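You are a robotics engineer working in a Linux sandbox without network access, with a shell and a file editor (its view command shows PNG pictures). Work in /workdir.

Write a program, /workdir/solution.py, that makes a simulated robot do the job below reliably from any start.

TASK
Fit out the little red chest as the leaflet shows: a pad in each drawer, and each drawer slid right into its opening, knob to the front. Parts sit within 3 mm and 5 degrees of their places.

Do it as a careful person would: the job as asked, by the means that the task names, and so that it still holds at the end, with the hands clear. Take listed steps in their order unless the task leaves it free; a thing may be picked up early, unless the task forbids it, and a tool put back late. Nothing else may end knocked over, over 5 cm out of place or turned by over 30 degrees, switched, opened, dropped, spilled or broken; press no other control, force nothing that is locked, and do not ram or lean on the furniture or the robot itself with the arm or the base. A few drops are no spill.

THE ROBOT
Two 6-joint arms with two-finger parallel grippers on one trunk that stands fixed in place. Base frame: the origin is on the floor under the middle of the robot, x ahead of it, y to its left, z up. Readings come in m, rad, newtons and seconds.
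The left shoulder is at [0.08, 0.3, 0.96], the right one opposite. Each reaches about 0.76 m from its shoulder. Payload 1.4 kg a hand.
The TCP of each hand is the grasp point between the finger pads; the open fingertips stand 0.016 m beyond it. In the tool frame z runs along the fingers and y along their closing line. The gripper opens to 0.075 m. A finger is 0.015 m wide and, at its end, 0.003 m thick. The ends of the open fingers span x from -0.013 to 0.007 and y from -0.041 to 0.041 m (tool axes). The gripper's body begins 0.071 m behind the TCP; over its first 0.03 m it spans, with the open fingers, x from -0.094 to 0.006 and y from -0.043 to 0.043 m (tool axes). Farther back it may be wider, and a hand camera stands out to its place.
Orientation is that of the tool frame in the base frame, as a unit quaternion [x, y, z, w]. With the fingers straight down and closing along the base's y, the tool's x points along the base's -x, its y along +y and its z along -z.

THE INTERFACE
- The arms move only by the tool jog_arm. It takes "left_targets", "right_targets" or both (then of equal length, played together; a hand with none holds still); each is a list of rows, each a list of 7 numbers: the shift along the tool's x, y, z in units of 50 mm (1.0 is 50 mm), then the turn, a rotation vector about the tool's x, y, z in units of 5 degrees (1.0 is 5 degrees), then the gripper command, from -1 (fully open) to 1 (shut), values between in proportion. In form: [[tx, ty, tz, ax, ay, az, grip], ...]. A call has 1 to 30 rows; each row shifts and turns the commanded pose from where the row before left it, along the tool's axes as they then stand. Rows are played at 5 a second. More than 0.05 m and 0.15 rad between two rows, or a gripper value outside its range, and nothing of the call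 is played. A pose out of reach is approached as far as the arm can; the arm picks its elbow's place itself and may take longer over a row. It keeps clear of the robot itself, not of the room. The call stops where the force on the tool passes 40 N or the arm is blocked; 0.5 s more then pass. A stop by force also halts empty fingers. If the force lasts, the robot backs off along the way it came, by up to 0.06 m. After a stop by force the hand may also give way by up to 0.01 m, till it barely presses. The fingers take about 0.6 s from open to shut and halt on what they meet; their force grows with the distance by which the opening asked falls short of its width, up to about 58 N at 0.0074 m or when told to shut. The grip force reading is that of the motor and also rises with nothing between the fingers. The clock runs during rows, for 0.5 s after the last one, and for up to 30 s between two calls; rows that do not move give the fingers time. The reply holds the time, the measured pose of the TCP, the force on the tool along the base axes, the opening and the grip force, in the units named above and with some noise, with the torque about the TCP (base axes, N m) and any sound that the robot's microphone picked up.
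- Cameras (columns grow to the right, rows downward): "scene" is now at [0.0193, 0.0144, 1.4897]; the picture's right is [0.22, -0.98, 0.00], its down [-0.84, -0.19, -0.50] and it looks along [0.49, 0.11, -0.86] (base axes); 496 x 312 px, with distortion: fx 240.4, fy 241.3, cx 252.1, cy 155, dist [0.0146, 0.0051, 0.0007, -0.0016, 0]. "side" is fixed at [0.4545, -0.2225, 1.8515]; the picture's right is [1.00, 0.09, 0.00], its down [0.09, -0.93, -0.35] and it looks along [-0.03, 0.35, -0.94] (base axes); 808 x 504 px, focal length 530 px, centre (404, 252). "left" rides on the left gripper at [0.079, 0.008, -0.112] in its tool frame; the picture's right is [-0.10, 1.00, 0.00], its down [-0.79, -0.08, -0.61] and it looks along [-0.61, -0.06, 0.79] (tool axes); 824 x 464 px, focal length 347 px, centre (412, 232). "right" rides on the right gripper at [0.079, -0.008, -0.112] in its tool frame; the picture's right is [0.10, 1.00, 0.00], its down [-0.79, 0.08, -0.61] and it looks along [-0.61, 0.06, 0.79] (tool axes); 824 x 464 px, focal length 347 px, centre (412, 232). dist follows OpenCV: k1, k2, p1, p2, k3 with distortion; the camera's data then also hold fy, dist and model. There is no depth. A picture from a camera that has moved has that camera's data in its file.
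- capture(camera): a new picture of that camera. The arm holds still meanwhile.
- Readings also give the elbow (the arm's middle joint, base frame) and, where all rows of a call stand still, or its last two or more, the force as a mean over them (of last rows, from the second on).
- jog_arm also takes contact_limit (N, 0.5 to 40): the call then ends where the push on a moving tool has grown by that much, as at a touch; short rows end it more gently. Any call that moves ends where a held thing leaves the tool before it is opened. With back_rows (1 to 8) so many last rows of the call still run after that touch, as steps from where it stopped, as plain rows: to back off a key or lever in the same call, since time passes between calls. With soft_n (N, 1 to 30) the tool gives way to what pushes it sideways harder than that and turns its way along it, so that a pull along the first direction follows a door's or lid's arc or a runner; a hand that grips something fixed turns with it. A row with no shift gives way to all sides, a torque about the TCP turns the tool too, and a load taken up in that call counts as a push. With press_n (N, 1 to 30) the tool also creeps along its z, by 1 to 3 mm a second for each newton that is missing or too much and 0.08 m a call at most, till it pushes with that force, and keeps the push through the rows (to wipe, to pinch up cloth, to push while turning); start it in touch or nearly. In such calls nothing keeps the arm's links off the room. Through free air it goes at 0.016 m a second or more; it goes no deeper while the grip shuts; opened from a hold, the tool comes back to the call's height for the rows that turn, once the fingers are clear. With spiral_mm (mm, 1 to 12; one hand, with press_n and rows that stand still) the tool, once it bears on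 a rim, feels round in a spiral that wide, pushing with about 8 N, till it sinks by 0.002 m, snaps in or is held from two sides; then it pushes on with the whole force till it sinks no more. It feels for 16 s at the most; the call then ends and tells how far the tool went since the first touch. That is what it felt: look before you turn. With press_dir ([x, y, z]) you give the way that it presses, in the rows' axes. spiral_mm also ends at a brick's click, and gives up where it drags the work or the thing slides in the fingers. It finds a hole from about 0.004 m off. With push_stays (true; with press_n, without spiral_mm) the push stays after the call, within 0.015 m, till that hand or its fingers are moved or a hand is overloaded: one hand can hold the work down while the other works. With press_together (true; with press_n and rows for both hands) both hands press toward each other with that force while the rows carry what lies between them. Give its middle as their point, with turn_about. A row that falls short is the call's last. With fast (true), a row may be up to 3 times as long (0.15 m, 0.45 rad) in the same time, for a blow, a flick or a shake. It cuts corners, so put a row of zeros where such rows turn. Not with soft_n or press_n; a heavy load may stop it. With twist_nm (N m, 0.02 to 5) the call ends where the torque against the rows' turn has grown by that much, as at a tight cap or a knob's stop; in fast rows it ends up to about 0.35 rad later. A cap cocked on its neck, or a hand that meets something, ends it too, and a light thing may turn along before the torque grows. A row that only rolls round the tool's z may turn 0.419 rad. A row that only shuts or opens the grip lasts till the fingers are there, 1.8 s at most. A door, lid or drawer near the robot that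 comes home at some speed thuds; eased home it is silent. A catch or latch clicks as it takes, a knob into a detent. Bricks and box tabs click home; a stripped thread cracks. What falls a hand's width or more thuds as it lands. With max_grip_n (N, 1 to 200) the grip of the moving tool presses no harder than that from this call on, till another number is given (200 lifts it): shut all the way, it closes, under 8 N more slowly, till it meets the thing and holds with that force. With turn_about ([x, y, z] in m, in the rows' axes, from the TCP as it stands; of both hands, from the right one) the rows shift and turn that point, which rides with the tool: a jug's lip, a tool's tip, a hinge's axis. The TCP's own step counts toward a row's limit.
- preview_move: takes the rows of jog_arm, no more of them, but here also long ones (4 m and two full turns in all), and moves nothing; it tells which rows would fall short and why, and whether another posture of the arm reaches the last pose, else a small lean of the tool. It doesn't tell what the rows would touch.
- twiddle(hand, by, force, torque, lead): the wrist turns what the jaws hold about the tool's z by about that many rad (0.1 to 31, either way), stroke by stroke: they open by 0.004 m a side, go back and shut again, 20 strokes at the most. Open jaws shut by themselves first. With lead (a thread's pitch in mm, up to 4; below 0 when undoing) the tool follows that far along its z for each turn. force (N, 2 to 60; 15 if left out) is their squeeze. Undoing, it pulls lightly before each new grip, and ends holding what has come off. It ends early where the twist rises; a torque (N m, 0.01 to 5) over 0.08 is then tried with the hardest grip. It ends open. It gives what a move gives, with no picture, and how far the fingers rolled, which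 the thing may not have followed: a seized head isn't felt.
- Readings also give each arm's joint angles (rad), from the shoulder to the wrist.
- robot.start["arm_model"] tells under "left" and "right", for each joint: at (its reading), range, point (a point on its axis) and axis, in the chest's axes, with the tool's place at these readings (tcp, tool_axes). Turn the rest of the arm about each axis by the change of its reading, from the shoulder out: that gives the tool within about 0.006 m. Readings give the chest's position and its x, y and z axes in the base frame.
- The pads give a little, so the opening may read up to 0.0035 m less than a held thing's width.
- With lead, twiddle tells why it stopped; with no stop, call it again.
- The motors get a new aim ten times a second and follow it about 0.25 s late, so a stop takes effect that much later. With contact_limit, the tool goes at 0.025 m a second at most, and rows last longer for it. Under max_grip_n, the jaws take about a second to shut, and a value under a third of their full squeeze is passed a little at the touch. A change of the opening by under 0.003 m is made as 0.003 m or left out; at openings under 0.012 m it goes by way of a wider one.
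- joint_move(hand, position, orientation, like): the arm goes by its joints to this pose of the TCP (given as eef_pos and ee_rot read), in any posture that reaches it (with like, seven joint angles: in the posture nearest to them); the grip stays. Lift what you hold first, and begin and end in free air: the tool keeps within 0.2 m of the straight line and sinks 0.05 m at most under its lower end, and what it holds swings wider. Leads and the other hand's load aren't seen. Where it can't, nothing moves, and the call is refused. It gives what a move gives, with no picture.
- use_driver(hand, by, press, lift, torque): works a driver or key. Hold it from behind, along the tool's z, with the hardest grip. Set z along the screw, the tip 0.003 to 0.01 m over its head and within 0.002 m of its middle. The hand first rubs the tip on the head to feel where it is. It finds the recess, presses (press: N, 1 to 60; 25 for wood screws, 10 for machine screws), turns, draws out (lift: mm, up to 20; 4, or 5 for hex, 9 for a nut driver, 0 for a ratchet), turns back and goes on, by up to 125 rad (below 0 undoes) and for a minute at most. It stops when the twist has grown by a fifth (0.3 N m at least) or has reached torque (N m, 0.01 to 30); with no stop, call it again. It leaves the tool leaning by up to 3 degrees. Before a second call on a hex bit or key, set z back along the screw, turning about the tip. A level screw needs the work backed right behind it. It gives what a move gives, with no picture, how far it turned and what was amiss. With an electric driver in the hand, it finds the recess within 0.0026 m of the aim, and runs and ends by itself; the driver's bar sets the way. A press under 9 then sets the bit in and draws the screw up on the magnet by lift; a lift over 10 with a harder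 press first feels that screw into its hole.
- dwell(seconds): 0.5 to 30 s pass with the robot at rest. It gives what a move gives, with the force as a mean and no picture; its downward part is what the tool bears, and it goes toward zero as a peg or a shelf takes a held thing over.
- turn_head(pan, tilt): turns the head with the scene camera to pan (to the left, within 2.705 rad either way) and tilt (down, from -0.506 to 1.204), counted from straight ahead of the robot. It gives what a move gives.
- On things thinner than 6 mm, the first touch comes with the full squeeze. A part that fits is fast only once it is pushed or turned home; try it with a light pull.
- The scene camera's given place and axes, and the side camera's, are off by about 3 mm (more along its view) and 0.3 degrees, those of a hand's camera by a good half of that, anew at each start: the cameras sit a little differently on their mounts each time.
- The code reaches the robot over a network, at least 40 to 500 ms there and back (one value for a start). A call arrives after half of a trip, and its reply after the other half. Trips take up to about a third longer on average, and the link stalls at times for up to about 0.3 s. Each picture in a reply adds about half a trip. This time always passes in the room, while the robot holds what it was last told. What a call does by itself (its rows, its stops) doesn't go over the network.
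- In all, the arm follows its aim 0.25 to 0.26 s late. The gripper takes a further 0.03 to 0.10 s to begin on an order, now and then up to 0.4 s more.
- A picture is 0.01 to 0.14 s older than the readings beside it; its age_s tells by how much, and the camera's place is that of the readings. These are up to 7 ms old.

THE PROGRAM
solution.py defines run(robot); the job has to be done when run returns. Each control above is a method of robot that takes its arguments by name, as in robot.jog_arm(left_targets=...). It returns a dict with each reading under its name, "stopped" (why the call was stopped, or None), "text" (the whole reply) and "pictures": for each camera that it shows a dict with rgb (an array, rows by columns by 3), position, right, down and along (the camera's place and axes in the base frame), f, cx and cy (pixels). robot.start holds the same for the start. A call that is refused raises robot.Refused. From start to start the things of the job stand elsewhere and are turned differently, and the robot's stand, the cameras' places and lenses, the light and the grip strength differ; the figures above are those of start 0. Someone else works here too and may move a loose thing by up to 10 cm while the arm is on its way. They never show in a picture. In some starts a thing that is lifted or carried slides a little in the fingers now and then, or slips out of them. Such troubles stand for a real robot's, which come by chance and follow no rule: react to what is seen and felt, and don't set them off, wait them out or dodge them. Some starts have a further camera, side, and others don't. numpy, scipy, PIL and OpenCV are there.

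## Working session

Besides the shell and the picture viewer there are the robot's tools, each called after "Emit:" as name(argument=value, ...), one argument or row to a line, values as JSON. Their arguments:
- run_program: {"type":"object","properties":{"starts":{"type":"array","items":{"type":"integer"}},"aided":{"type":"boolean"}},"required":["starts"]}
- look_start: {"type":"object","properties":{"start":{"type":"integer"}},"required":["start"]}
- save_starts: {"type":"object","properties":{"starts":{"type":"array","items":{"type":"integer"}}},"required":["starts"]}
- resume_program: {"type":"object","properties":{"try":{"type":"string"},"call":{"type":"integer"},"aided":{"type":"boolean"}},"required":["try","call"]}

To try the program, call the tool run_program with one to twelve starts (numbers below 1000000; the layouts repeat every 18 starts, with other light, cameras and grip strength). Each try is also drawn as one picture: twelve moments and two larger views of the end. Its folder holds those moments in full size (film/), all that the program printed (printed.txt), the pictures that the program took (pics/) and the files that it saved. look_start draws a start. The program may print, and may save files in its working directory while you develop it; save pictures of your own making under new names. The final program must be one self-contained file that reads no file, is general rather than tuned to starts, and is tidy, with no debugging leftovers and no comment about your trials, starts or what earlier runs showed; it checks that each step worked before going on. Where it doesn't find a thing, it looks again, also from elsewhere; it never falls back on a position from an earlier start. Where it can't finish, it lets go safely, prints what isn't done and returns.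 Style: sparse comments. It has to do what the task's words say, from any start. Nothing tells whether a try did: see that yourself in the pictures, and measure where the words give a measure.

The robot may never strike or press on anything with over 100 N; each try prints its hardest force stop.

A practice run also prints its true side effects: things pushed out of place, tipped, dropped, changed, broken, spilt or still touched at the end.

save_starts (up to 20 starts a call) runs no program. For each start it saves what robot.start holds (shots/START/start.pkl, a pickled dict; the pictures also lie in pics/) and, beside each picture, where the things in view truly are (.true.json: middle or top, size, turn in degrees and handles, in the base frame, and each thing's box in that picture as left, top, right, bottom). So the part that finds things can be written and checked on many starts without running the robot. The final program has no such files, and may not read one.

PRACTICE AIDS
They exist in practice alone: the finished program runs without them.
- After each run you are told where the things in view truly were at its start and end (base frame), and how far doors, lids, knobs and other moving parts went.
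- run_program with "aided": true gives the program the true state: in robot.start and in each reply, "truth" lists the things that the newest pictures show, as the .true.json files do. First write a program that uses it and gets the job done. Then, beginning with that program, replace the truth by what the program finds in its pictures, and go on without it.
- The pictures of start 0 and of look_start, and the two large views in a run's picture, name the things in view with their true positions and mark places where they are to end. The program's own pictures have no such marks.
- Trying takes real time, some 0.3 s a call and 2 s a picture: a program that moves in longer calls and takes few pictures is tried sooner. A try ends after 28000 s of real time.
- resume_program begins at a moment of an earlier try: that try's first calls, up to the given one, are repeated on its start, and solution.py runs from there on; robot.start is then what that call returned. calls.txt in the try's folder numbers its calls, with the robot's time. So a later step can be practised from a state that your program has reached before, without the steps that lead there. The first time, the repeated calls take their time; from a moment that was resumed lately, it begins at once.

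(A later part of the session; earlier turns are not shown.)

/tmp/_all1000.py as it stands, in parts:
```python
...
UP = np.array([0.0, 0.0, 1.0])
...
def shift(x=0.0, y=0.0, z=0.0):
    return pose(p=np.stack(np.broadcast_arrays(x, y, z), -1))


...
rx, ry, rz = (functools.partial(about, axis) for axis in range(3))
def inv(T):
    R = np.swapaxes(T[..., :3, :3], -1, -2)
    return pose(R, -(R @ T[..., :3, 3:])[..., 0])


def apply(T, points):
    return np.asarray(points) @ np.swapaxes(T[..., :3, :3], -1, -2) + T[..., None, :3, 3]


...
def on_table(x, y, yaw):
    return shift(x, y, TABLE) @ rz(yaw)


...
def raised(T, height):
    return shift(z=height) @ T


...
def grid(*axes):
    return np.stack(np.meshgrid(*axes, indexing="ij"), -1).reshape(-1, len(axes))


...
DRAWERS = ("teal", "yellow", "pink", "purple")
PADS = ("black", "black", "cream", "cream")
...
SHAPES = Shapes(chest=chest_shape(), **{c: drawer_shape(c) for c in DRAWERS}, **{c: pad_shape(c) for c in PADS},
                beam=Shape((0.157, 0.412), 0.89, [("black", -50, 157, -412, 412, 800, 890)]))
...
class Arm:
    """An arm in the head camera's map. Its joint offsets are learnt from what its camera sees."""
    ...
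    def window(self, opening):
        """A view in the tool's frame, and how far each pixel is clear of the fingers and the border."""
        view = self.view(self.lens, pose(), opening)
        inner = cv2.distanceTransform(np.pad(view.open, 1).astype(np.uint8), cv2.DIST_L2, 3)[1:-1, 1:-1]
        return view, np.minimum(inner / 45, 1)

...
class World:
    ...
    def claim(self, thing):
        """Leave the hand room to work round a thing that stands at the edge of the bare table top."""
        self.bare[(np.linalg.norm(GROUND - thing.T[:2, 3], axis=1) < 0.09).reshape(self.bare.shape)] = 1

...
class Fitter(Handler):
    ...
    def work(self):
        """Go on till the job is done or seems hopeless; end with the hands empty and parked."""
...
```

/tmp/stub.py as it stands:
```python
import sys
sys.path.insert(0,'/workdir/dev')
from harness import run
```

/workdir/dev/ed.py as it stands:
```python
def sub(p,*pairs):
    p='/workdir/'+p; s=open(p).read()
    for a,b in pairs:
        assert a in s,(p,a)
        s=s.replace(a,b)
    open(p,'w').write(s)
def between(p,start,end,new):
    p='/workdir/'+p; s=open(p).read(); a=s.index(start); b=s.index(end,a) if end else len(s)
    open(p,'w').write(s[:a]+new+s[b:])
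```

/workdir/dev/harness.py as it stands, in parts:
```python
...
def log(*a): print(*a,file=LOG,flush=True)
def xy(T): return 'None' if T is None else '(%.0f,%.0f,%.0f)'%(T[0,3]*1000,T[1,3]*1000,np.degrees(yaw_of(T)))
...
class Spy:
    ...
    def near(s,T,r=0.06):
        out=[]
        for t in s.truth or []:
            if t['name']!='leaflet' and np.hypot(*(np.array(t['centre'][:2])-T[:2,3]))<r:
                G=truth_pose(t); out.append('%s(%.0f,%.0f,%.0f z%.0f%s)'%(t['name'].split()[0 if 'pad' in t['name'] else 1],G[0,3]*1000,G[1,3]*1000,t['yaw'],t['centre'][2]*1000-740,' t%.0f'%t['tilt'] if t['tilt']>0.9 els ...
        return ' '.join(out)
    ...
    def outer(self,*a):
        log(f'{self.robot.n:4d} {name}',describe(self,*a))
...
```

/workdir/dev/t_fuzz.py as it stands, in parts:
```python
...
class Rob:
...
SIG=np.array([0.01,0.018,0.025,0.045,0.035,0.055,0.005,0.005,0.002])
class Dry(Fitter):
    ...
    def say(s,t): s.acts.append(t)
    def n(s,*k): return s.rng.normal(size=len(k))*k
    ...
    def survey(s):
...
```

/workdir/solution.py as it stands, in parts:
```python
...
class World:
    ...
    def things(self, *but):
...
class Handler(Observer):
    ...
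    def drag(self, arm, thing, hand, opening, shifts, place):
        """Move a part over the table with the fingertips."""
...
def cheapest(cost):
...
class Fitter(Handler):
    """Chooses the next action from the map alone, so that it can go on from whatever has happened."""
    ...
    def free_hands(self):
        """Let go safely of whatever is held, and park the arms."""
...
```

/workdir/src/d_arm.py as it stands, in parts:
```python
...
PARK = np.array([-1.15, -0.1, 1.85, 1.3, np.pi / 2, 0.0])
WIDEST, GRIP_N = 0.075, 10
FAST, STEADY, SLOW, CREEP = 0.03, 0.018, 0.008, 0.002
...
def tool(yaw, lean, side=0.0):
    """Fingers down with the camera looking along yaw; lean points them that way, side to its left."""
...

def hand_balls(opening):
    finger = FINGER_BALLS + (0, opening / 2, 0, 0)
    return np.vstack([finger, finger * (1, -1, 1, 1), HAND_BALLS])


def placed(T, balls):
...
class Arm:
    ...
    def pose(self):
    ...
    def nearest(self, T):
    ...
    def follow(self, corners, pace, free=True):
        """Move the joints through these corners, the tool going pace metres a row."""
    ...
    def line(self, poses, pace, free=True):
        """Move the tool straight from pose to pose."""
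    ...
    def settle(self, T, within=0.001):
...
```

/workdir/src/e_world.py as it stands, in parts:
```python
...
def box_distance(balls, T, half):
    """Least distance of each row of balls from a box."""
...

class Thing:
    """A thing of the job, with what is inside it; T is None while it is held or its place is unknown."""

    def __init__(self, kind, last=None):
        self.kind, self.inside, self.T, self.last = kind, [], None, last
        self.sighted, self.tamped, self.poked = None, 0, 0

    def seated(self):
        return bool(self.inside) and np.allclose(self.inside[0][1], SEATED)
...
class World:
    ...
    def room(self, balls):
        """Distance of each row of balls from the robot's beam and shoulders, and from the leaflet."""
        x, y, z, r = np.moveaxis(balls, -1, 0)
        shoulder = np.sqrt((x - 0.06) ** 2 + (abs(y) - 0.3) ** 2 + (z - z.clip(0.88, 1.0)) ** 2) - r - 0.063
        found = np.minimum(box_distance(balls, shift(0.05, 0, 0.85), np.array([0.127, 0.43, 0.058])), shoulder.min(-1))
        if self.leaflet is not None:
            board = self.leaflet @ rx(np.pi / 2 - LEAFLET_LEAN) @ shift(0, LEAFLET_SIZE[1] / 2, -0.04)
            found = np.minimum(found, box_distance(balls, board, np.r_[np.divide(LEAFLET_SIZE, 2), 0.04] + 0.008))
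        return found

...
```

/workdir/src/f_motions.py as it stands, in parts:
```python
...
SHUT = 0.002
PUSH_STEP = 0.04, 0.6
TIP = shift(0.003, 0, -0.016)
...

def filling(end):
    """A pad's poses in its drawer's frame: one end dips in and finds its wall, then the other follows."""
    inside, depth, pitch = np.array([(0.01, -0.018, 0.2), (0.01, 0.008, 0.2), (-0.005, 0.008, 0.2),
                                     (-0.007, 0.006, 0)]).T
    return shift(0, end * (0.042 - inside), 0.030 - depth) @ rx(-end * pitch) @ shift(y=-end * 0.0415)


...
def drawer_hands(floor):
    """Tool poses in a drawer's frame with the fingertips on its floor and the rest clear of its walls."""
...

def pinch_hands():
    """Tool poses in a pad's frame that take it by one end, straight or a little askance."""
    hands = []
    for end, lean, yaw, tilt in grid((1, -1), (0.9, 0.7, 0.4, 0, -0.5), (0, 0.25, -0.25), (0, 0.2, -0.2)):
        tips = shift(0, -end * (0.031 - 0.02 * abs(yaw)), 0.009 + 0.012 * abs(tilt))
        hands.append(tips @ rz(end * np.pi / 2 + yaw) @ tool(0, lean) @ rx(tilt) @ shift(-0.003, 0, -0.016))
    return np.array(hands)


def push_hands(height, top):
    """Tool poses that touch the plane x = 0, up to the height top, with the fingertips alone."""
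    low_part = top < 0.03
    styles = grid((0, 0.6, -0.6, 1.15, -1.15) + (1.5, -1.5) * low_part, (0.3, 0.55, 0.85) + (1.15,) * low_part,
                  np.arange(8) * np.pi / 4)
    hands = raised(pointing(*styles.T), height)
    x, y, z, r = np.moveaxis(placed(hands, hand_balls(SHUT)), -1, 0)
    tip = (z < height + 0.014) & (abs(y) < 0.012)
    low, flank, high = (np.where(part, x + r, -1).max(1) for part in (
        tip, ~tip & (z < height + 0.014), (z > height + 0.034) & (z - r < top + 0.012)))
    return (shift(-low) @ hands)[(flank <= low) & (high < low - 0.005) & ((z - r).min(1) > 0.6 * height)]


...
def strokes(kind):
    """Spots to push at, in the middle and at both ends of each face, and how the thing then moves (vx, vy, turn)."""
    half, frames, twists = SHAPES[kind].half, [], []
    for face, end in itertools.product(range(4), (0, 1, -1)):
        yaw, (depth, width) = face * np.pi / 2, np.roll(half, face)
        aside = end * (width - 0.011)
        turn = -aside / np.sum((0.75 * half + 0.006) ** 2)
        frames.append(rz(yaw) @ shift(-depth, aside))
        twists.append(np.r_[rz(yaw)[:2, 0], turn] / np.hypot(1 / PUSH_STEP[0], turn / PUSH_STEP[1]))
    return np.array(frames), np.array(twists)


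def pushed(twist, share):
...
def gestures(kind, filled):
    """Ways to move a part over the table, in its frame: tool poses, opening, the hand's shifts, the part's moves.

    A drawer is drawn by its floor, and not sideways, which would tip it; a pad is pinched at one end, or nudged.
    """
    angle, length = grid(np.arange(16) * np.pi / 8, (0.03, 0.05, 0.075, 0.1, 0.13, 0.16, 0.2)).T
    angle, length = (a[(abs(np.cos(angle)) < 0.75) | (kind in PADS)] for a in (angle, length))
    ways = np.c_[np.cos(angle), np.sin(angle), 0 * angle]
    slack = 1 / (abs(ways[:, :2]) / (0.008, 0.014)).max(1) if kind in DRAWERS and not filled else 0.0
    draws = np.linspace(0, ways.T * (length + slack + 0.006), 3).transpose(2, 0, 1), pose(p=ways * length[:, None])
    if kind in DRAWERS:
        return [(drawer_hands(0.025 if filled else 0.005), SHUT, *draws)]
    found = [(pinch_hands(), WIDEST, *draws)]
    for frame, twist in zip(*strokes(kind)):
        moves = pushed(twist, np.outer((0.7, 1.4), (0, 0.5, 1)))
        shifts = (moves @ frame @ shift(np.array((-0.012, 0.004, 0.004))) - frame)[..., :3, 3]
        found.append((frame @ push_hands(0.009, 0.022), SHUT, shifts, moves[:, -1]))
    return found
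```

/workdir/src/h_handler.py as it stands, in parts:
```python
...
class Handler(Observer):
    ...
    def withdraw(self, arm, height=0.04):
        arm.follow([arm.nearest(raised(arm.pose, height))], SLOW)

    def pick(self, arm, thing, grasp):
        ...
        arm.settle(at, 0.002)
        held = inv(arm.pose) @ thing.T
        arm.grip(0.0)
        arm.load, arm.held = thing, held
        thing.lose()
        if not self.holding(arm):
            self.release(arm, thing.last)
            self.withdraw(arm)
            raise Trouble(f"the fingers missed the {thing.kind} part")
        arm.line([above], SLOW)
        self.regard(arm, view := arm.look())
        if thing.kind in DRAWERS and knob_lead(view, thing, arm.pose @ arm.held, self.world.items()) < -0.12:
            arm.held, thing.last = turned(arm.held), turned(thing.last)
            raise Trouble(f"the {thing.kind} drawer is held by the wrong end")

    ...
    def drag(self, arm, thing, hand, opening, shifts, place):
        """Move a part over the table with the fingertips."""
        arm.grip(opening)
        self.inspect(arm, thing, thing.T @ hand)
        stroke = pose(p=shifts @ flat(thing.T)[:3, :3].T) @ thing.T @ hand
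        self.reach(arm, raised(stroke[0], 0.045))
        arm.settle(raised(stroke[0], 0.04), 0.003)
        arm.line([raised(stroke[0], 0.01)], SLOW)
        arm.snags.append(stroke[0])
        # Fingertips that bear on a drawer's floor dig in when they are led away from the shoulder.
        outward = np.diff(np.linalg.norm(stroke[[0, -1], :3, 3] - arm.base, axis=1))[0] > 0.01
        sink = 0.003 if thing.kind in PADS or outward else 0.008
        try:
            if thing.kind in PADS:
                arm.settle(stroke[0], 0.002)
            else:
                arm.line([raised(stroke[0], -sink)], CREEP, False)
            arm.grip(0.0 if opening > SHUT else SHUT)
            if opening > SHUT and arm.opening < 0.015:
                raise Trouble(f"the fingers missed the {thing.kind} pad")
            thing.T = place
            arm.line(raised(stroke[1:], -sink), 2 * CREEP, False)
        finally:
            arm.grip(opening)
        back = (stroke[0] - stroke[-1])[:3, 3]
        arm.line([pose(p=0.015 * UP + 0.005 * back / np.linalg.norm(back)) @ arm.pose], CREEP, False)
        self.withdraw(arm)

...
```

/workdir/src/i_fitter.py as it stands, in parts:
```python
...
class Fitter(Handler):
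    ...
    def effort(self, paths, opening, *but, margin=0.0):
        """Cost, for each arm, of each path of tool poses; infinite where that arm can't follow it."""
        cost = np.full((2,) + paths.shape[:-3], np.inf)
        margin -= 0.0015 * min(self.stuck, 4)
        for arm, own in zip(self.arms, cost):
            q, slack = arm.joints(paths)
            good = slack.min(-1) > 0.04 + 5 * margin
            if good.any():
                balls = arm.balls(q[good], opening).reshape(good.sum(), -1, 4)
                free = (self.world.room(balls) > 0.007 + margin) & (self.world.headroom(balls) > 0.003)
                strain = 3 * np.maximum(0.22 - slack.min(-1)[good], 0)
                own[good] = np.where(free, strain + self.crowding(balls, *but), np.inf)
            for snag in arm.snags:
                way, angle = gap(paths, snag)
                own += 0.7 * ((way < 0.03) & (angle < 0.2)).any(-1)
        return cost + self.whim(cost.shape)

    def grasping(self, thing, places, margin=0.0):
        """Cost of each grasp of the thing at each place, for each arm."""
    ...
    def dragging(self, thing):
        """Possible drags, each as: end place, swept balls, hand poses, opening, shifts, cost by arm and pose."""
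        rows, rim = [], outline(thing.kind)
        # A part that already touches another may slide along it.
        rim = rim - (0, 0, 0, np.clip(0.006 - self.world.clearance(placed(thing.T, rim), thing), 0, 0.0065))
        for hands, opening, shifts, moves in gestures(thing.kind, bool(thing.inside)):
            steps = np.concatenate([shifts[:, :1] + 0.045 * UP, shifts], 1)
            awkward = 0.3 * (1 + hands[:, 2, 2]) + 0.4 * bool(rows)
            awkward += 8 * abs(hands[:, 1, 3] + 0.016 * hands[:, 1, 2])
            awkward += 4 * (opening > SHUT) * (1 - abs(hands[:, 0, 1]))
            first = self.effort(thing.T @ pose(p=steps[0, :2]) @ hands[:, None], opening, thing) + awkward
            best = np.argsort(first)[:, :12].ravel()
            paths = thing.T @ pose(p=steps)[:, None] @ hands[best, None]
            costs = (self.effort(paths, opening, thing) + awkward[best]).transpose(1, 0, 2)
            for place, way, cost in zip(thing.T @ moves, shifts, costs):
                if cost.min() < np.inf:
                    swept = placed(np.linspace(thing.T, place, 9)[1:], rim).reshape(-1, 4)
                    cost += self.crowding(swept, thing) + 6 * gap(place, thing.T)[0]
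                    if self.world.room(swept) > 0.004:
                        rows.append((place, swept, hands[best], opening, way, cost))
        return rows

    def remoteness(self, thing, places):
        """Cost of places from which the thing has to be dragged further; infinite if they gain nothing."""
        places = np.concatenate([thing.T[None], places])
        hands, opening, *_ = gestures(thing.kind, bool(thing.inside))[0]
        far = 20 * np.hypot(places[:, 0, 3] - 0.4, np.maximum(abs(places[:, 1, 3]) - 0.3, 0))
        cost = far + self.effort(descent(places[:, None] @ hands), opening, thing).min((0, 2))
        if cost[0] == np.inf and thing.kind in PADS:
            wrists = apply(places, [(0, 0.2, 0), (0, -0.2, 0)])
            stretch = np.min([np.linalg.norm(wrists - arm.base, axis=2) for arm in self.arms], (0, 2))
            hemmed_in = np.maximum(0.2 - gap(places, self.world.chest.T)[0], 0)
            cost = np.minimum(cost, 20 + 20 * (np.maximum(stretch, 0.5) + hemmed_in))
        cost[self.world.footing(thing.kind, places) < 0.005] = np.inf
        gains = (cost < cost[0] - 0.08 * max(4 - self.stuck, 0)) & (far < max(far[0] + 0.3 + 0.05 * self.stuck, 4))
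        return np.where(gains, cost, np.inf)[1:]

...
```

```bash
cd /workdir; cp -r src src_bak039; grep -h "pinch lean" runs/0[23]*/log.txt | awk '{print $NF}' | sort | uniq -c; cd dev; cat > /tmp/e.py <<'E'
from ed import *
between('src/f_motions.py','def pinch_hands():','def push_hands',
'''def pinch_hands():
    """Tool poses in a part's frame that take it by the nearer end, straight or a little askance."""
    hands = []
    for end, lean, yaw, tilt in grid((1, -1), (0.9, 0.7, 0.4, 0, -0.72), (0, 0.25, -0.25), (0, 0.2, -0.2)):
        reach, height = (-0.031, 0.009) if lean >= 0 else (0.029, 0.016)
        tips = shift(0, end * reach * (1 - 0.65 * abs(yaw)), height + 0.012 * abs(tilt))
        hands.append(tips @ rz(end * np.pi / 2 + yaw) @ tool(0, lean) @ rx(tilt) @ shift(-0.003, 0, -0.016))
    return np.array(hands)


''')
sub('src/f_motions.py',('''    low_part = top < 0.03
    styles = grid((0, 0.6, -0.6, 1.15, -1.15) + (1.5, -1.5) * low_part, (0.3, 0.55, 0.85) + (1.15,) * low_part,
                  np.arange(8) * np.pi / 4)
''','''    low_part = top < 0.04
    styles = grid((0, 0.6, -0.6, 1.15, -1.15) + (1.5, -1.5) * low_part, (0.3, 0.55, 0.85) + (0.72, 1.15) * low_part,
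                  np.arange(8) * np.pi / 4)
'''),
('''def filling(end):''','''def retreat(T, height):
    """The tool lifted, and drawn out from under the robot's beam."""
    return shift(np.clip(0.21 - T[..., 0, 3], 0, height), 0, height) @ T


def filling(end):'''))
between('src/f_motions.py','    A drawer is drawn by its floor',None,
'''    A part is pinched at one end, or nudged. A drawer is best drawn by its floor, but sideways that would tip it.
    """
    angle, length = grid(np.arange(16) * np.pi / 8, (0.03, 0.05, 0.075, 0.1, 0.13, 0.16, 0.2)).T
    ways = np.c_[np.cos(angle), np.sin(angle), 0 * angle]

    def draws(slack, chosen):
        shifts = np.linspace(0, ways.T * (length + slack + 0.006), 3).transpose(2, 0, 1)
        return shifts[chosen], pose(p=ways * length[:, None])[chosen]

    found = [(pinch_hands(), WIDEST, *draws(0.0, slice(None)))]
    nudges = push_hands(0.009 if kind in PADS else 0.015, SHAPES[kind].height)
    for frame, twist in zip(*strokes(kind)):
        moves = pushed(twist, np.outer((0.7, 1.4), (0, 0.5, 1)))
        shifts = (moves @ frame @ shift(np.array((-0.012, 0.004, 0.004))) - frame)[..., :3, 3]
        found.append((frame @ nudges, SHUT, shifts, moves[:, -1]))
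    if kind in PADS:
        return found
    slack = 0.0 if filled else 1 / (abs(ways[:, :2]) / (0.008, 0.014)).max(1)
    del found[4]
    return [(drawer_hands(0.025 if filled else 0.005), SHUT, *draws(slack, abs(ways[:, 0]) < 0.75))] + found
''')
sub('src/f_motions.py',('''    del found[4]
''',''),
('''        moves = pushed(twist, np.outer((0.7, 1.4), (0, 0.5, 1)))
        shifts = (moves @ frame @ shift(np.array((-0.012, 0.004, 0.004))) - frame)[..., :3, 3]
        found.append((frame @ nudges, SHUT, shifts, moves[:, -1]))
''','''        moves = pushed(twist, np.outer((0.7, 1.4), (0, 0.5, 1)))
        shifts = (moves @ frame @ shift(np.array((-0.012, 0.004, 0.004))) - frame)[..., :3, 3]
        at_knob = kind in DRAWERS and np.hypot(frame[0, 3], frame[1, 3] + 0.045) < 0.01
        found += [(frame @ nudges, SHUT, shifts, moves[:, -1])] * (not at_knob)
'''))
sub('src/h_handler.py',('''        arm.follow([arm.nearest(raised(arm.pose, height))], SLOW)
''','''        arm.follow([arm.nearest(retreat(arm.pose, height))], SLOW)
'''),
('''        self.reach(arm, raised(stroke[0], 0.045))
        arm.settle(raised(stroke[0], 0.04), 0.003)
        arm.line([raised(stroke[0], 0.01)], SLOW)
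        arm.snags.append(stroke[0])
''','''        self.reach(arm, retreat(stroke[0], 0.045))
        arm.settle(retreat(stroke[0], 0.04), 0.003)
        arm.line([retreat(stroke[0], 0.01)], SLOW)
        arm.snags.append(stroke[0])
        on_floor = opening == SHUT and np.all(abs((hand @ inv(TIP))[:2, 3]) < SHAPES[thing.kind].half - 0.003)
'''),
('''        sink = 0.003 if thing.kind in PADS or outward else 0.008
        try:
            if thing.kind in PADS:
                arm.settle(stroke[0], 0.002)
            else:
                arm.line([raised(stroke[0], -sink)], CREEP, False)
''','''        sink = 0.008 if on_floor and not outward else 0.003
        try:
            if on_floor:
                arm.line([raised(stroke[0], -sink)], CREEP, False)
            else:
                arm.settle(stroke[0], 0.002)
'''),
('the fingers missed the {thing.kind} pad','the fingers missed the {thing.kind} part'),
('''        arm.line([pose(p=0.015 * UP + 0.005 * back / np.linalg.norm(back)) @ arm.pose], CREEP, False)
''','''        arm.line([pose(p=0.005 * back / np.linalg.norm(back)) @ retreat(arm.pose, 0.015)], CREEP, False)
'''))
sub('src/e_world.py',('''class Thing:''','''def beam_distance(balls):
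    return box_distance(balls, shift(0.05, 0, 0.85), np.array([0.127, 0.43, 0.058]))


class Thing:'''),
('''        found = np.minimum(box_distance(balls, shift(0.05, 0, 0.85), np.array([0.127, 0.43, 0.058])), shoulder.min(-1))
''','''        found = np.minimum(beam_distance(balls), shoulder.min(-1))
'''))
sub('src/d_arm.py',('''

def hand_balls(opening):''','''
# The robot itself keeps this ball round the fingers clear of its beam.
GUARD = np.array([[-0.035, 0, -0.025, 0.043]])


def hand_balls(opening):'''))
sub('src/i_fitter.py',('''                strain = 3''','''                free &= beam_distance(placed(paths[good], GUARD)).min(-1) > 0
                strain = 3'''),
('''        for hands, opening, shifts, moves in gestures(thing.kind, bool(thing.inside)):
            steps = np.concatenate([shifts[:, :1] + 0.045 * UP, shifts], 1)
''','''        choice = gestures(thing.kind, bool(thing.inside))
        for hands, opening, shifts, moves in choice if thing.kind in PADS or self.stuck else choice[:1]:
'''),
('''            first = self.effort(thing.T @ pose(p=steps[0, :2]) @ hands[:, None], opening, thing) + awkward
            best = np.argsort(first)[:, :12].ravel()
            paths = thing.T @ pose(p=steps)[:, None] @ hands[best, None]
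''','''            starts = thing.T @ pose(p=shifts[0, 0]) @ hands
            starts = np.stack([retreat(starts, 0.045), starts], 1)
            best = np.argsort(self.effort(starts, opening, thing) + awkward)[:, :12].ravel()
            paths = thing.T @ pose(p=shifts)[:, None] @ hands[best, None]
            paths = np.concatenate([retreat(paths[:, :, :1], 0.045), paths], 2)
'''),
('''        if cost[0] == np.inf and thing.kind in PADS:
            wrists = apply(places, [(0, 0.2, 0), (0, -0.2, 0)])
''','''        if cost[0] == np.inf:
            ends, wrists = (apply(places, [(0, y, 0), (0, -y, 0)]) for y in (0.045, 0.2))
'''),
('''            cost = np.minimum(cost, 20 + 20 * (np.maximum(stretch, 0.5) + hemmed_in))
        cost[self.world.footing(thing.kind, places) < 0.005] = np.inf
''','''            under_beam = 3 * np.maximum(0.28 - ends[..., 0].max(1), 0)
            cost = np.minimum(cost, 20 + 20 * (np.maximum(stretch, 0.5) + hemmed_in + under_beam))
        footing = self.world.footing(thing.kind, places)
        cost[footing < min(footing[0], 0.005)] = np.inf
'''))
E
python - < /tmp/e.py; bash build.sh; cat > t_under.py <<'E'
from t_fuzz import *
f=Dry(Rob(4)); f.acts=[]; f.rng=np.random.default_rng(0); w=f.world
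for a in f.arms: a.q=a.aim=PARK.copy()
f.survey(); f.live=True
t=w.drawers[0]; f.stuck=int(sys.argv[1])
print([(len(g[0]),len(g[2])) for g in gestures('teal',False)])
for y in (-0.24,-0.14):
  for x in np.arange(0.13,0.22,0.01):
    row=''
    for yaw in np.radians(np.arange(0,360,30)):
        t.T=on_table(x,y,yaw); f.reserved=[]; f.fixed=[w.chest]
        if f.grasping(t,t.T[None]).min()<np.inf: row+='G'; continue
        D=f.dragging(t); 
        if not D: row+='.'; continue
        r=f.remoteness(t,np.array([d[0] for d in D]))+[d[-1].min() for d in D]
        d=D[r.argmin()]; row+='-' if r.min()==np.inf else 'P' if d[3]>SHUT else 'F' if np.all(abs((d[2][0]@inv(TIP))[:2,3])<SHAPES['teal'].half-0.003) else 'n'
    print(y,'%.3f'%x,row,flush=True)
E
(timeout 550 python t_under.py 1 > /tmp/u1.txt 2>&1 &) ; timeout 550 python t_under.py 4 > /tmp/u2.txt 2>&1; sleep 5; paste /tmp/u1.txt /tmp/u2.txt
```

```text
      5 0.2
      5 0.4
     49 0.7
     84 0.9
once numpy 12
once run 2209
once __missing__ 181
2214 lines
[(834, 70), (90, 112), (171, 2), (171, 2), (171, 2), (171, 2), (171, 2), (171, 2), (171, 2), (171, 2), (171, 2), (171, 2), (171, 2)]	[(834, 70), (90, 112), (171, 2), (171, 2), (171, 2), (171, 2), (171, 2), (171, 2), (171, 2), (171, 2), (171, 2), (171, 2), (171, 2)]
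-0.24 0.130 ............	-0.24 0.130 ............
-0.24 0.140 ..---...---.	-0.24 0.140 ..--....--..
-0.24 0.150 ..-P--..-P--	-0.24 0.150 ..-PP-..-PP-
-0.24 0.160 n-PPP-n-PPP-	-0.24 0.160 n-PPP-n-PPP-
-0.24 0.170 n-PPP-n-PPP-	-0.24 0.170 n-PPP-n-PPP-
-0.24 0.180 n-PFP-n-PFP-	-0.24 0.180 n-PFP-n-PFP-
-0.24 0.190 n-FFF-n-FFF-	-0.24 0.190 nPFFFPnPFFFP
-0.24 0.200 FFFFFFFFFFFF	-0.24 0.200 FFFFFFFFFFFF
-0.24 0.210 FFFFFGFFFFFG	-0.24 0.210 FFFFFGFFFFFG
-0.14 0.130 ............	-0.14 0.130 ............
-0.14 0.140 ..---...---.	-0.14 0.140 ..---...---.
-0.14 0.150 .--P--.--P--	-0.14 0.150 .-PPP-.-PPP-
-0.14 0.160 n-PPP-n-PPP-	-0.14 0.160 n-PPP-n-PPP-
-0.14 0.170 n-PPP-n-PPP-	-0.14 0.170 n-PPP-n-PPP-
-0.14 0.180 n-PFP-n-PFP-	-0.14 0.180 n-PFn-n-PFn-
-0.14 0.190 n-FFF-n-FFF-	-0.14 0.190 nPFFFPnPFFFP
-0.14 0.200 FFFFGFFFFFGF	
-0.14 0.210 FGFFGGFGFFGG	
```

```bash
cd /workdir/dev; cat > /tmp/e.py <<'E'
from ed import *
sub('src/f_motions.py',('''        aside = end * (width - 0.011)
        turn = -aside / np.sum((0.75 * half + 0.006) ** 2)
        frames.append(rz(yaw) @ shift(-depth, aside))
        twists.append(np.r_[rz(yaw)[:2, 0], turn] / np.hypot(1 / PUSH_STEP[0], turn / PUSH_STEP[1]))
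''','''        aside, slant = end * (width - 0.011), 0.5 * end * (kind in DRAWERS)
        turn = -(aside * np.cos(slant) + depth * np.sin(slant)) / np.sum((0.75 * half + 0.006) ** 2)
        frames.append(rz(yaw) @ shift(-depth, aside))
        twists.append(np.r_[rz(yaw + slant)[:2, 0], turn] / np.hypot(1 / PUSH_STEP[0], turn / PUSH_STEP[1]))
'''))
E
python - < /tmp/e.py; sed -i 's/np.arange(0.13,0.22,0.01)/np.arange(0.14,0.2,0.01)/; s/np.arange(0,360,30)/np.arange(0,180,15)/' t_under.py
(timeout 550 python t_under.py 1 > /tmp/u1.txt 2>&1 &) ; timeout 550 python t_under.py 4 > /tmp/u2.txt 2>&1; sleep 8; paste /tmp/u1.txt /tmp/u2.txt | tail -n +2
```

```text
-0.24 0.140 ..n-------nn	-0.24 0.140 ..n---n---nn
-0.24 0.150 .nn---PP--nn	-0.24 0.150 .nn---PPP-nn
-0.24 0.160 nnn-PPPPP-nn	-0.24 0.160 nnn-PPPPPPnn
-0.24 0.170 nnn-PPPPPPnn	-0.24 0.170 nnn-PPPPPPnn
-0.24 0.180 nnnPPnFPPPnn	-0.24 0.180 nnnPPnFPnPnn
-0.24 0.190 nnnPFFFFFPnn	-0.24 0.190 nnPPFFFFFPPn
-0.14 0.140 .nn-------n.	-0.14 0.140 .nn---n---nn
-0.14 0.150 .nn--PPP--nn	-0.14 0.150 .nn-PPPPP-nn
-0.14 0.160 nnn-PPPPP-nn	-0.14 0.160 nnnPPPPPPPnn
-0.14 0.170 nnnPPnPnPPnn	-0.14 0.170 nnnPPPPnPPnn
-0.14 0.180 nnnPPnFnPPnn	-0.14 0.180 nnnPPPFnnPnn
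-0.14 0.190 nnnPFFFFFPnn	-0.14 0.190 nnPPFFFFFPPn
```

```bash
cd /workdir/dev; cat > /tmp/e.py <<'E'
from ed import *
sub('src/f_motions.py',('''    return (shift(-low) @ hands)[(flank <= low) & (high < low - 0.005) & ((z - r).min(1) > 0.6 * height)]
''','''    clear = (z - r).min(1) > (0.0054 if low_part else 0.6 * height)
    return (shift(-low) @ hands)[(flank <= low) & (high < low - 0.005) & clear]
'''),
('0.009 if kind in PADS else 0.015','0.009 if kind in PADS else 0.018'),
('(0.9, 0.7, 0.4, 0, -0.72)','(0.9, 0.7, 0.4, 0, -0.82)'),
('else (0.029, 0.016)','else (0.029, 0.02)'))
E
python - < /tmp/e.py; sed -i 's/np.arange(0.14,0.2,0.01)/np.arange(0.12,0.18,0.01)/' t_under.py
(timeout 550 python t_under.py 1 > /tmp/u1.txt 2>&1 &) ; timeout 550 python t_under.py 4 > /tmp/u2.txt 2>&1; sleep 8; paste /tmp/u1.txt /tmp/u2.txt | tail -n +2
```

```text
-0.24 0.120 .....-......	-0.24 0.120 ...-.-..--n.
-0.24 0.130 ...---..--nn	-0.24 0.130 ...---n.--nn
-0.24 0.140 ..n---PP--nn	-0.24 0.140 ..n---PPP-nn
-0.24 0.150 nnn--PPPP-nn	-0.24 0.150 nnn--PPPP-nn
-0.24 0.160 nnn-PPPPP-nn	-0.24 0.160 nnn-PPPPPPnn
-0.24 0.170 nnn-PnPPP-nn	-0.24 0.170 nnn-PnPPPPnn
-0.14 0.120 .....-.-....	-0.14 0.120 ..n---.---n.
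-0.14 0.130 .nn---.---nn	-0.14 0.130 .nn---P---nn
-0.14 0.140 .nn--PPP--nn	-0.14 0.140 .nn-PPPPP-nn
-0.14 0.150 nnn-PPPPP-nn	-0.14 0.150 nnn-PPPPP-nn
-0.14 0.160 nnn-PPPPP-nn	-0.14 0.160 nnnPPPPPPPnn
-0.14 0.170 nnn-PnPnP-nn	-0.14 0.170 nnnPPPPnPPnn
```

```bash
cd /workdir/dev; cat > t_rescue.py <<'E'
from t_fuzz import *
class Done(BaseException): pass
class R(Dry):
    def fill(s,*a): raise Done()
    def advance(s):
        if len(s.acts)>25: raise Done()
        return super().advance()
def go(n,kind,x,y,yaw):
    Arm.window.cache_clear(); f=R(Rob(n)); f.acts=[]; f.rng=np.random.default_rng(1); w=f.world
    for a in f.arms: a.q=a.aim=PARK.copy()
    f.survey(); f.live=True; f.true={a.name:f.n(*SIG)*0.8 for a in f.arms}; f.jolt=None; f.slippy=False
    t=[p for p in w.parts if p.kind==kind][0]; t.T=on_table(x,y,np.radians(yaw)); w.claim(t)
    f.free=lambda *a:True
    lib.print=lambda *a:f.say('!<'+str(a[-1])[:22]+'>')
    t0=time.time()
    try: f.work()
    except Done: pass
    print(x,y,yaw,'OK' if t.T is not None and t.T[0,3]>0.2 else 'FAIL','%.0fs'%(time.time()-t0),' '.join(f.acts)[:420],flush=True)
cases=[(4,'teal',0.129,-0.237,38),(4,'teal',0.15,-0.2,38),(4,'teal',0.17,-0.25,38),(12,'teal',0.14,-0.18,-138),(12,'teal',0.16,-0.2,-138),(3,'teal',0.16,-0.24,-139),(4,'teal',0.16,-0.1,0),(4,'teal',0.15,-0.2,90),(4,'teal',0.18,-0.12,50),(4,'teal',0.15,-0.15,130)]
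for c in cases[int(sys.argv[1])::2]: go(*c)
E
(timeout 560 python t_rescue.py 0 > /tmp/u1.txt 2>&1 &) ; timeout 560 python t_rescue.py 1 > /tmp/u2.txt 2>&1; sleep 15; cat /tmp/u1.txt /tmp/u2.txt
```

```text
0.129 -0.237 38 FAIL 26s !<no way to get a pad in> !<no way to get a pad in> r:DRAG teal(129,-237,38)>(123,-218,55) !<no way to get a pad in> !<no way to get a pad in> !<no way to get a pad in> !<no way to get a pad in> !<no way to get a pad in> l:pick yellow(522,156,39) put(274,-190,18) !<no way to get a pad in> !<no way to get a pad in> !<no way to get a pad in> !<no way to get a pad in> !<no way to get a pad in> r:PUSH1x1 (481,57,48) !<no
0.17 -0.25 38 OK 12s !<no way to get a pad in> !<no way to get a pad in> r:DRAG teal(170,-250,38)>(164,-231,55) !<no way to get a pad in> r:TUG teal(162,-236,73)>(184,-164,73) !<no way to get a pad in> r:pick cream(398,-187,68) put(512,-120,90) !<no way to get a pad in> r:TUG teal(178,-175,80)>(252,-188,80) r:pick black(375,-311,42)
0.16 -0.2 -138 OK 14s !<no way to get a pad in> !<no way to get a pad in> !<no way to get a pad in> r:DRAG teal(160,-200,-138)>(152,-182,-120) !<no way to get a pad in> r:pick black(325,-223,109) put(406,-283,122) !<no way to get a pad in> l:pick cream(379,-119,31) put(528,201,24) !<no way to get a pad in> r:TUG teal(153,-177,-102)>(263,-108,-102) r:pick black(404,-281,121)
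0.16 -0.1 0 OK 15s !<no way to get a pad in> r:DRAG teal(160,-100,0)>(166,-81,17) !<no way to get a pad in> r:DRAG teal(162,-84,35)>(157,-66,52) !<no way to get a pad in> r:pick black(375,-311,42) put(379,-400,94) !<no way to get a pad in> r:pick cream(398,-187,68) put(482,-152,110) !<no way to get a pad in> r:pick pink(322,-92,40) put(387,-83,155) !<no way to get a pad in> r:TUG teal(155,-68,60)>(277,-227,60) r:pick black(379,-402,96)
0.18 -0.12 50 OK 8s !<no way to get a pad in> l:pick pink(322,-92,40) put(325,-42,40) !<no way to get a pad in> r:pick cream(398,-187,68) put(488,-258,137) !<no way to get a pad in> r:TUG teal(180,-120,50)>(275,-150,50) r:pick black(375,-311,42)
0.15 -0.2 38 OK 9s !<no way to get a pad in> !<no way to get a pad in> r:DRAG teal(150,-200,38)>(144,-181,55) !<no way to get a pad in> r:pick cream(398,-187,68) put(488,-144,-166) !<no way to get a pad in> r:pick black(375,-311,42) put(384,-399,63) !<no way to get a pad in> r:TUG teal(142,-186,73)>(267,-224,73) r:pick black(389,-399,63)
0.14 -0.18 -138 OK 18s !<no way to get a pad in> !<no way to get a pad in> !<no way to get a pad in> r:DRAG teal(140,-180,-138)>(132,-162,-120) !<no way to get a pad in> r:pick black(325,-223,109) put(454,-293,85) !<no way to get a pad in> r:TUG teal(133,-157,-102)>(215,-215,-102) r:DRAG teal(213,-211,-96)>(313,-223,-96) r:pick black(453,-290,83)
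0.16 -0.24 -139 OK 10s !<no way to get a pad in> !<no way to get a pad in> !<no way to get a pad in> r:DRAG teal(160,-240,-139)>(153,-222,-121) !<no way to get a pad in> r:pick black(384,-290,-1) put(346,-385,69) !<no way to get a pad in> r:TUG teal(154,-217,-103)>(282,-198,-103) r:pick black(346,-383,68)
0.15 -0.2 90 OK 4s !<no way to get a pad in> r:pick cream(398,-187,68) put(525,-178,78) !<no way to get a pad in> r:TUG teal(150,-200,90)>(250,-200,90) r:pick black(375,-311,42)
0.15 -0.15 130 OK 24s !<no way to get a pad in> !<no way to get a pad in> !<no way to get a pad in> !<no way to get a pad in> r:pick pink(322,-92,40) put(556,-116,86) !<no way to get a pad in> !<no way to get a pad in> !<no way to get a pad in> !<no way to get a pad in> l:TUG teal(150,-150,130)>(224,-156,130) l:pick teal(209,-153,122) put(271,-183,177) r:pick black(375,-311,42)
```

```bash
cd /workdir/dev; cat > x_under.py <<'E'
# shoves the drawer nearest to the beam under it, forgets that, and lets the program fetch it
from harness import *
class Done(BaseException): pass
def run(robot):
    spy=Spy(robot); f=Fitter(spy); w=f.world; rng=np.random.default_rng()
    f.free_hands(); f.survey()
    t=min(w.drawers,key=lambda d:d.T[0,3]); T0=t.T; goal=rng.uniform(0.14,0.17); log('goal',goal)
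    for _ in range(6):
        if t.T[0,3]<goal+0.012: break
        f.stuck=4; f.reserved=[]; f.fixed=w.things(t)
        D=[d for d in f.dragging(t) if d[-1].min()<np.inf and d[3]==SHUT and (d[0]-t.T)[1,3]*np.sign(-T0[1,3])<0.012]
        if not D: break
        place,swept,hands,opening,shifts,cost=min(D,key=lambda d:abs(d[0][0,3]-goal)+0.003*d[-1].min()); a,h=cheapest(cost)
        if place[0,3]>t.T[0,3]-0.004: break
        try: f.drag(f.arms[a],t,hands[h],opening,shifts,place)
        except Trouble as e: print('setup',e)
        if t.T is None: break
    f.stuck=0; f.free_hands(); t.T=t.sighted=T0; log('=========== under')
    for a in f.arms: a.snags=[]
    others=[p for p in w.drawers if p is not t]; w.drawers[:]=[t]+others
    inner=f.advance
    def advance():
        if t.T[0,3]>T0[0,3]+0.015 and f.grasping(t,t.T[None]).min()<np.inf or t.inside: print('OUT at',xy(t.T),spy.near(t.T)); raise Done()
        if spy.n>420: print('GAVE UP',xy(t.T)); raise Done()
        f.front_known=True
        return inner()
    f.advance=advance
    try: f.work()
    except Done: f.free_hands()
E
sed 's/from harness import run/from x_under import run/' /tmp/stub.py > /workdir/solution.py
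```

```text
(no output)
```

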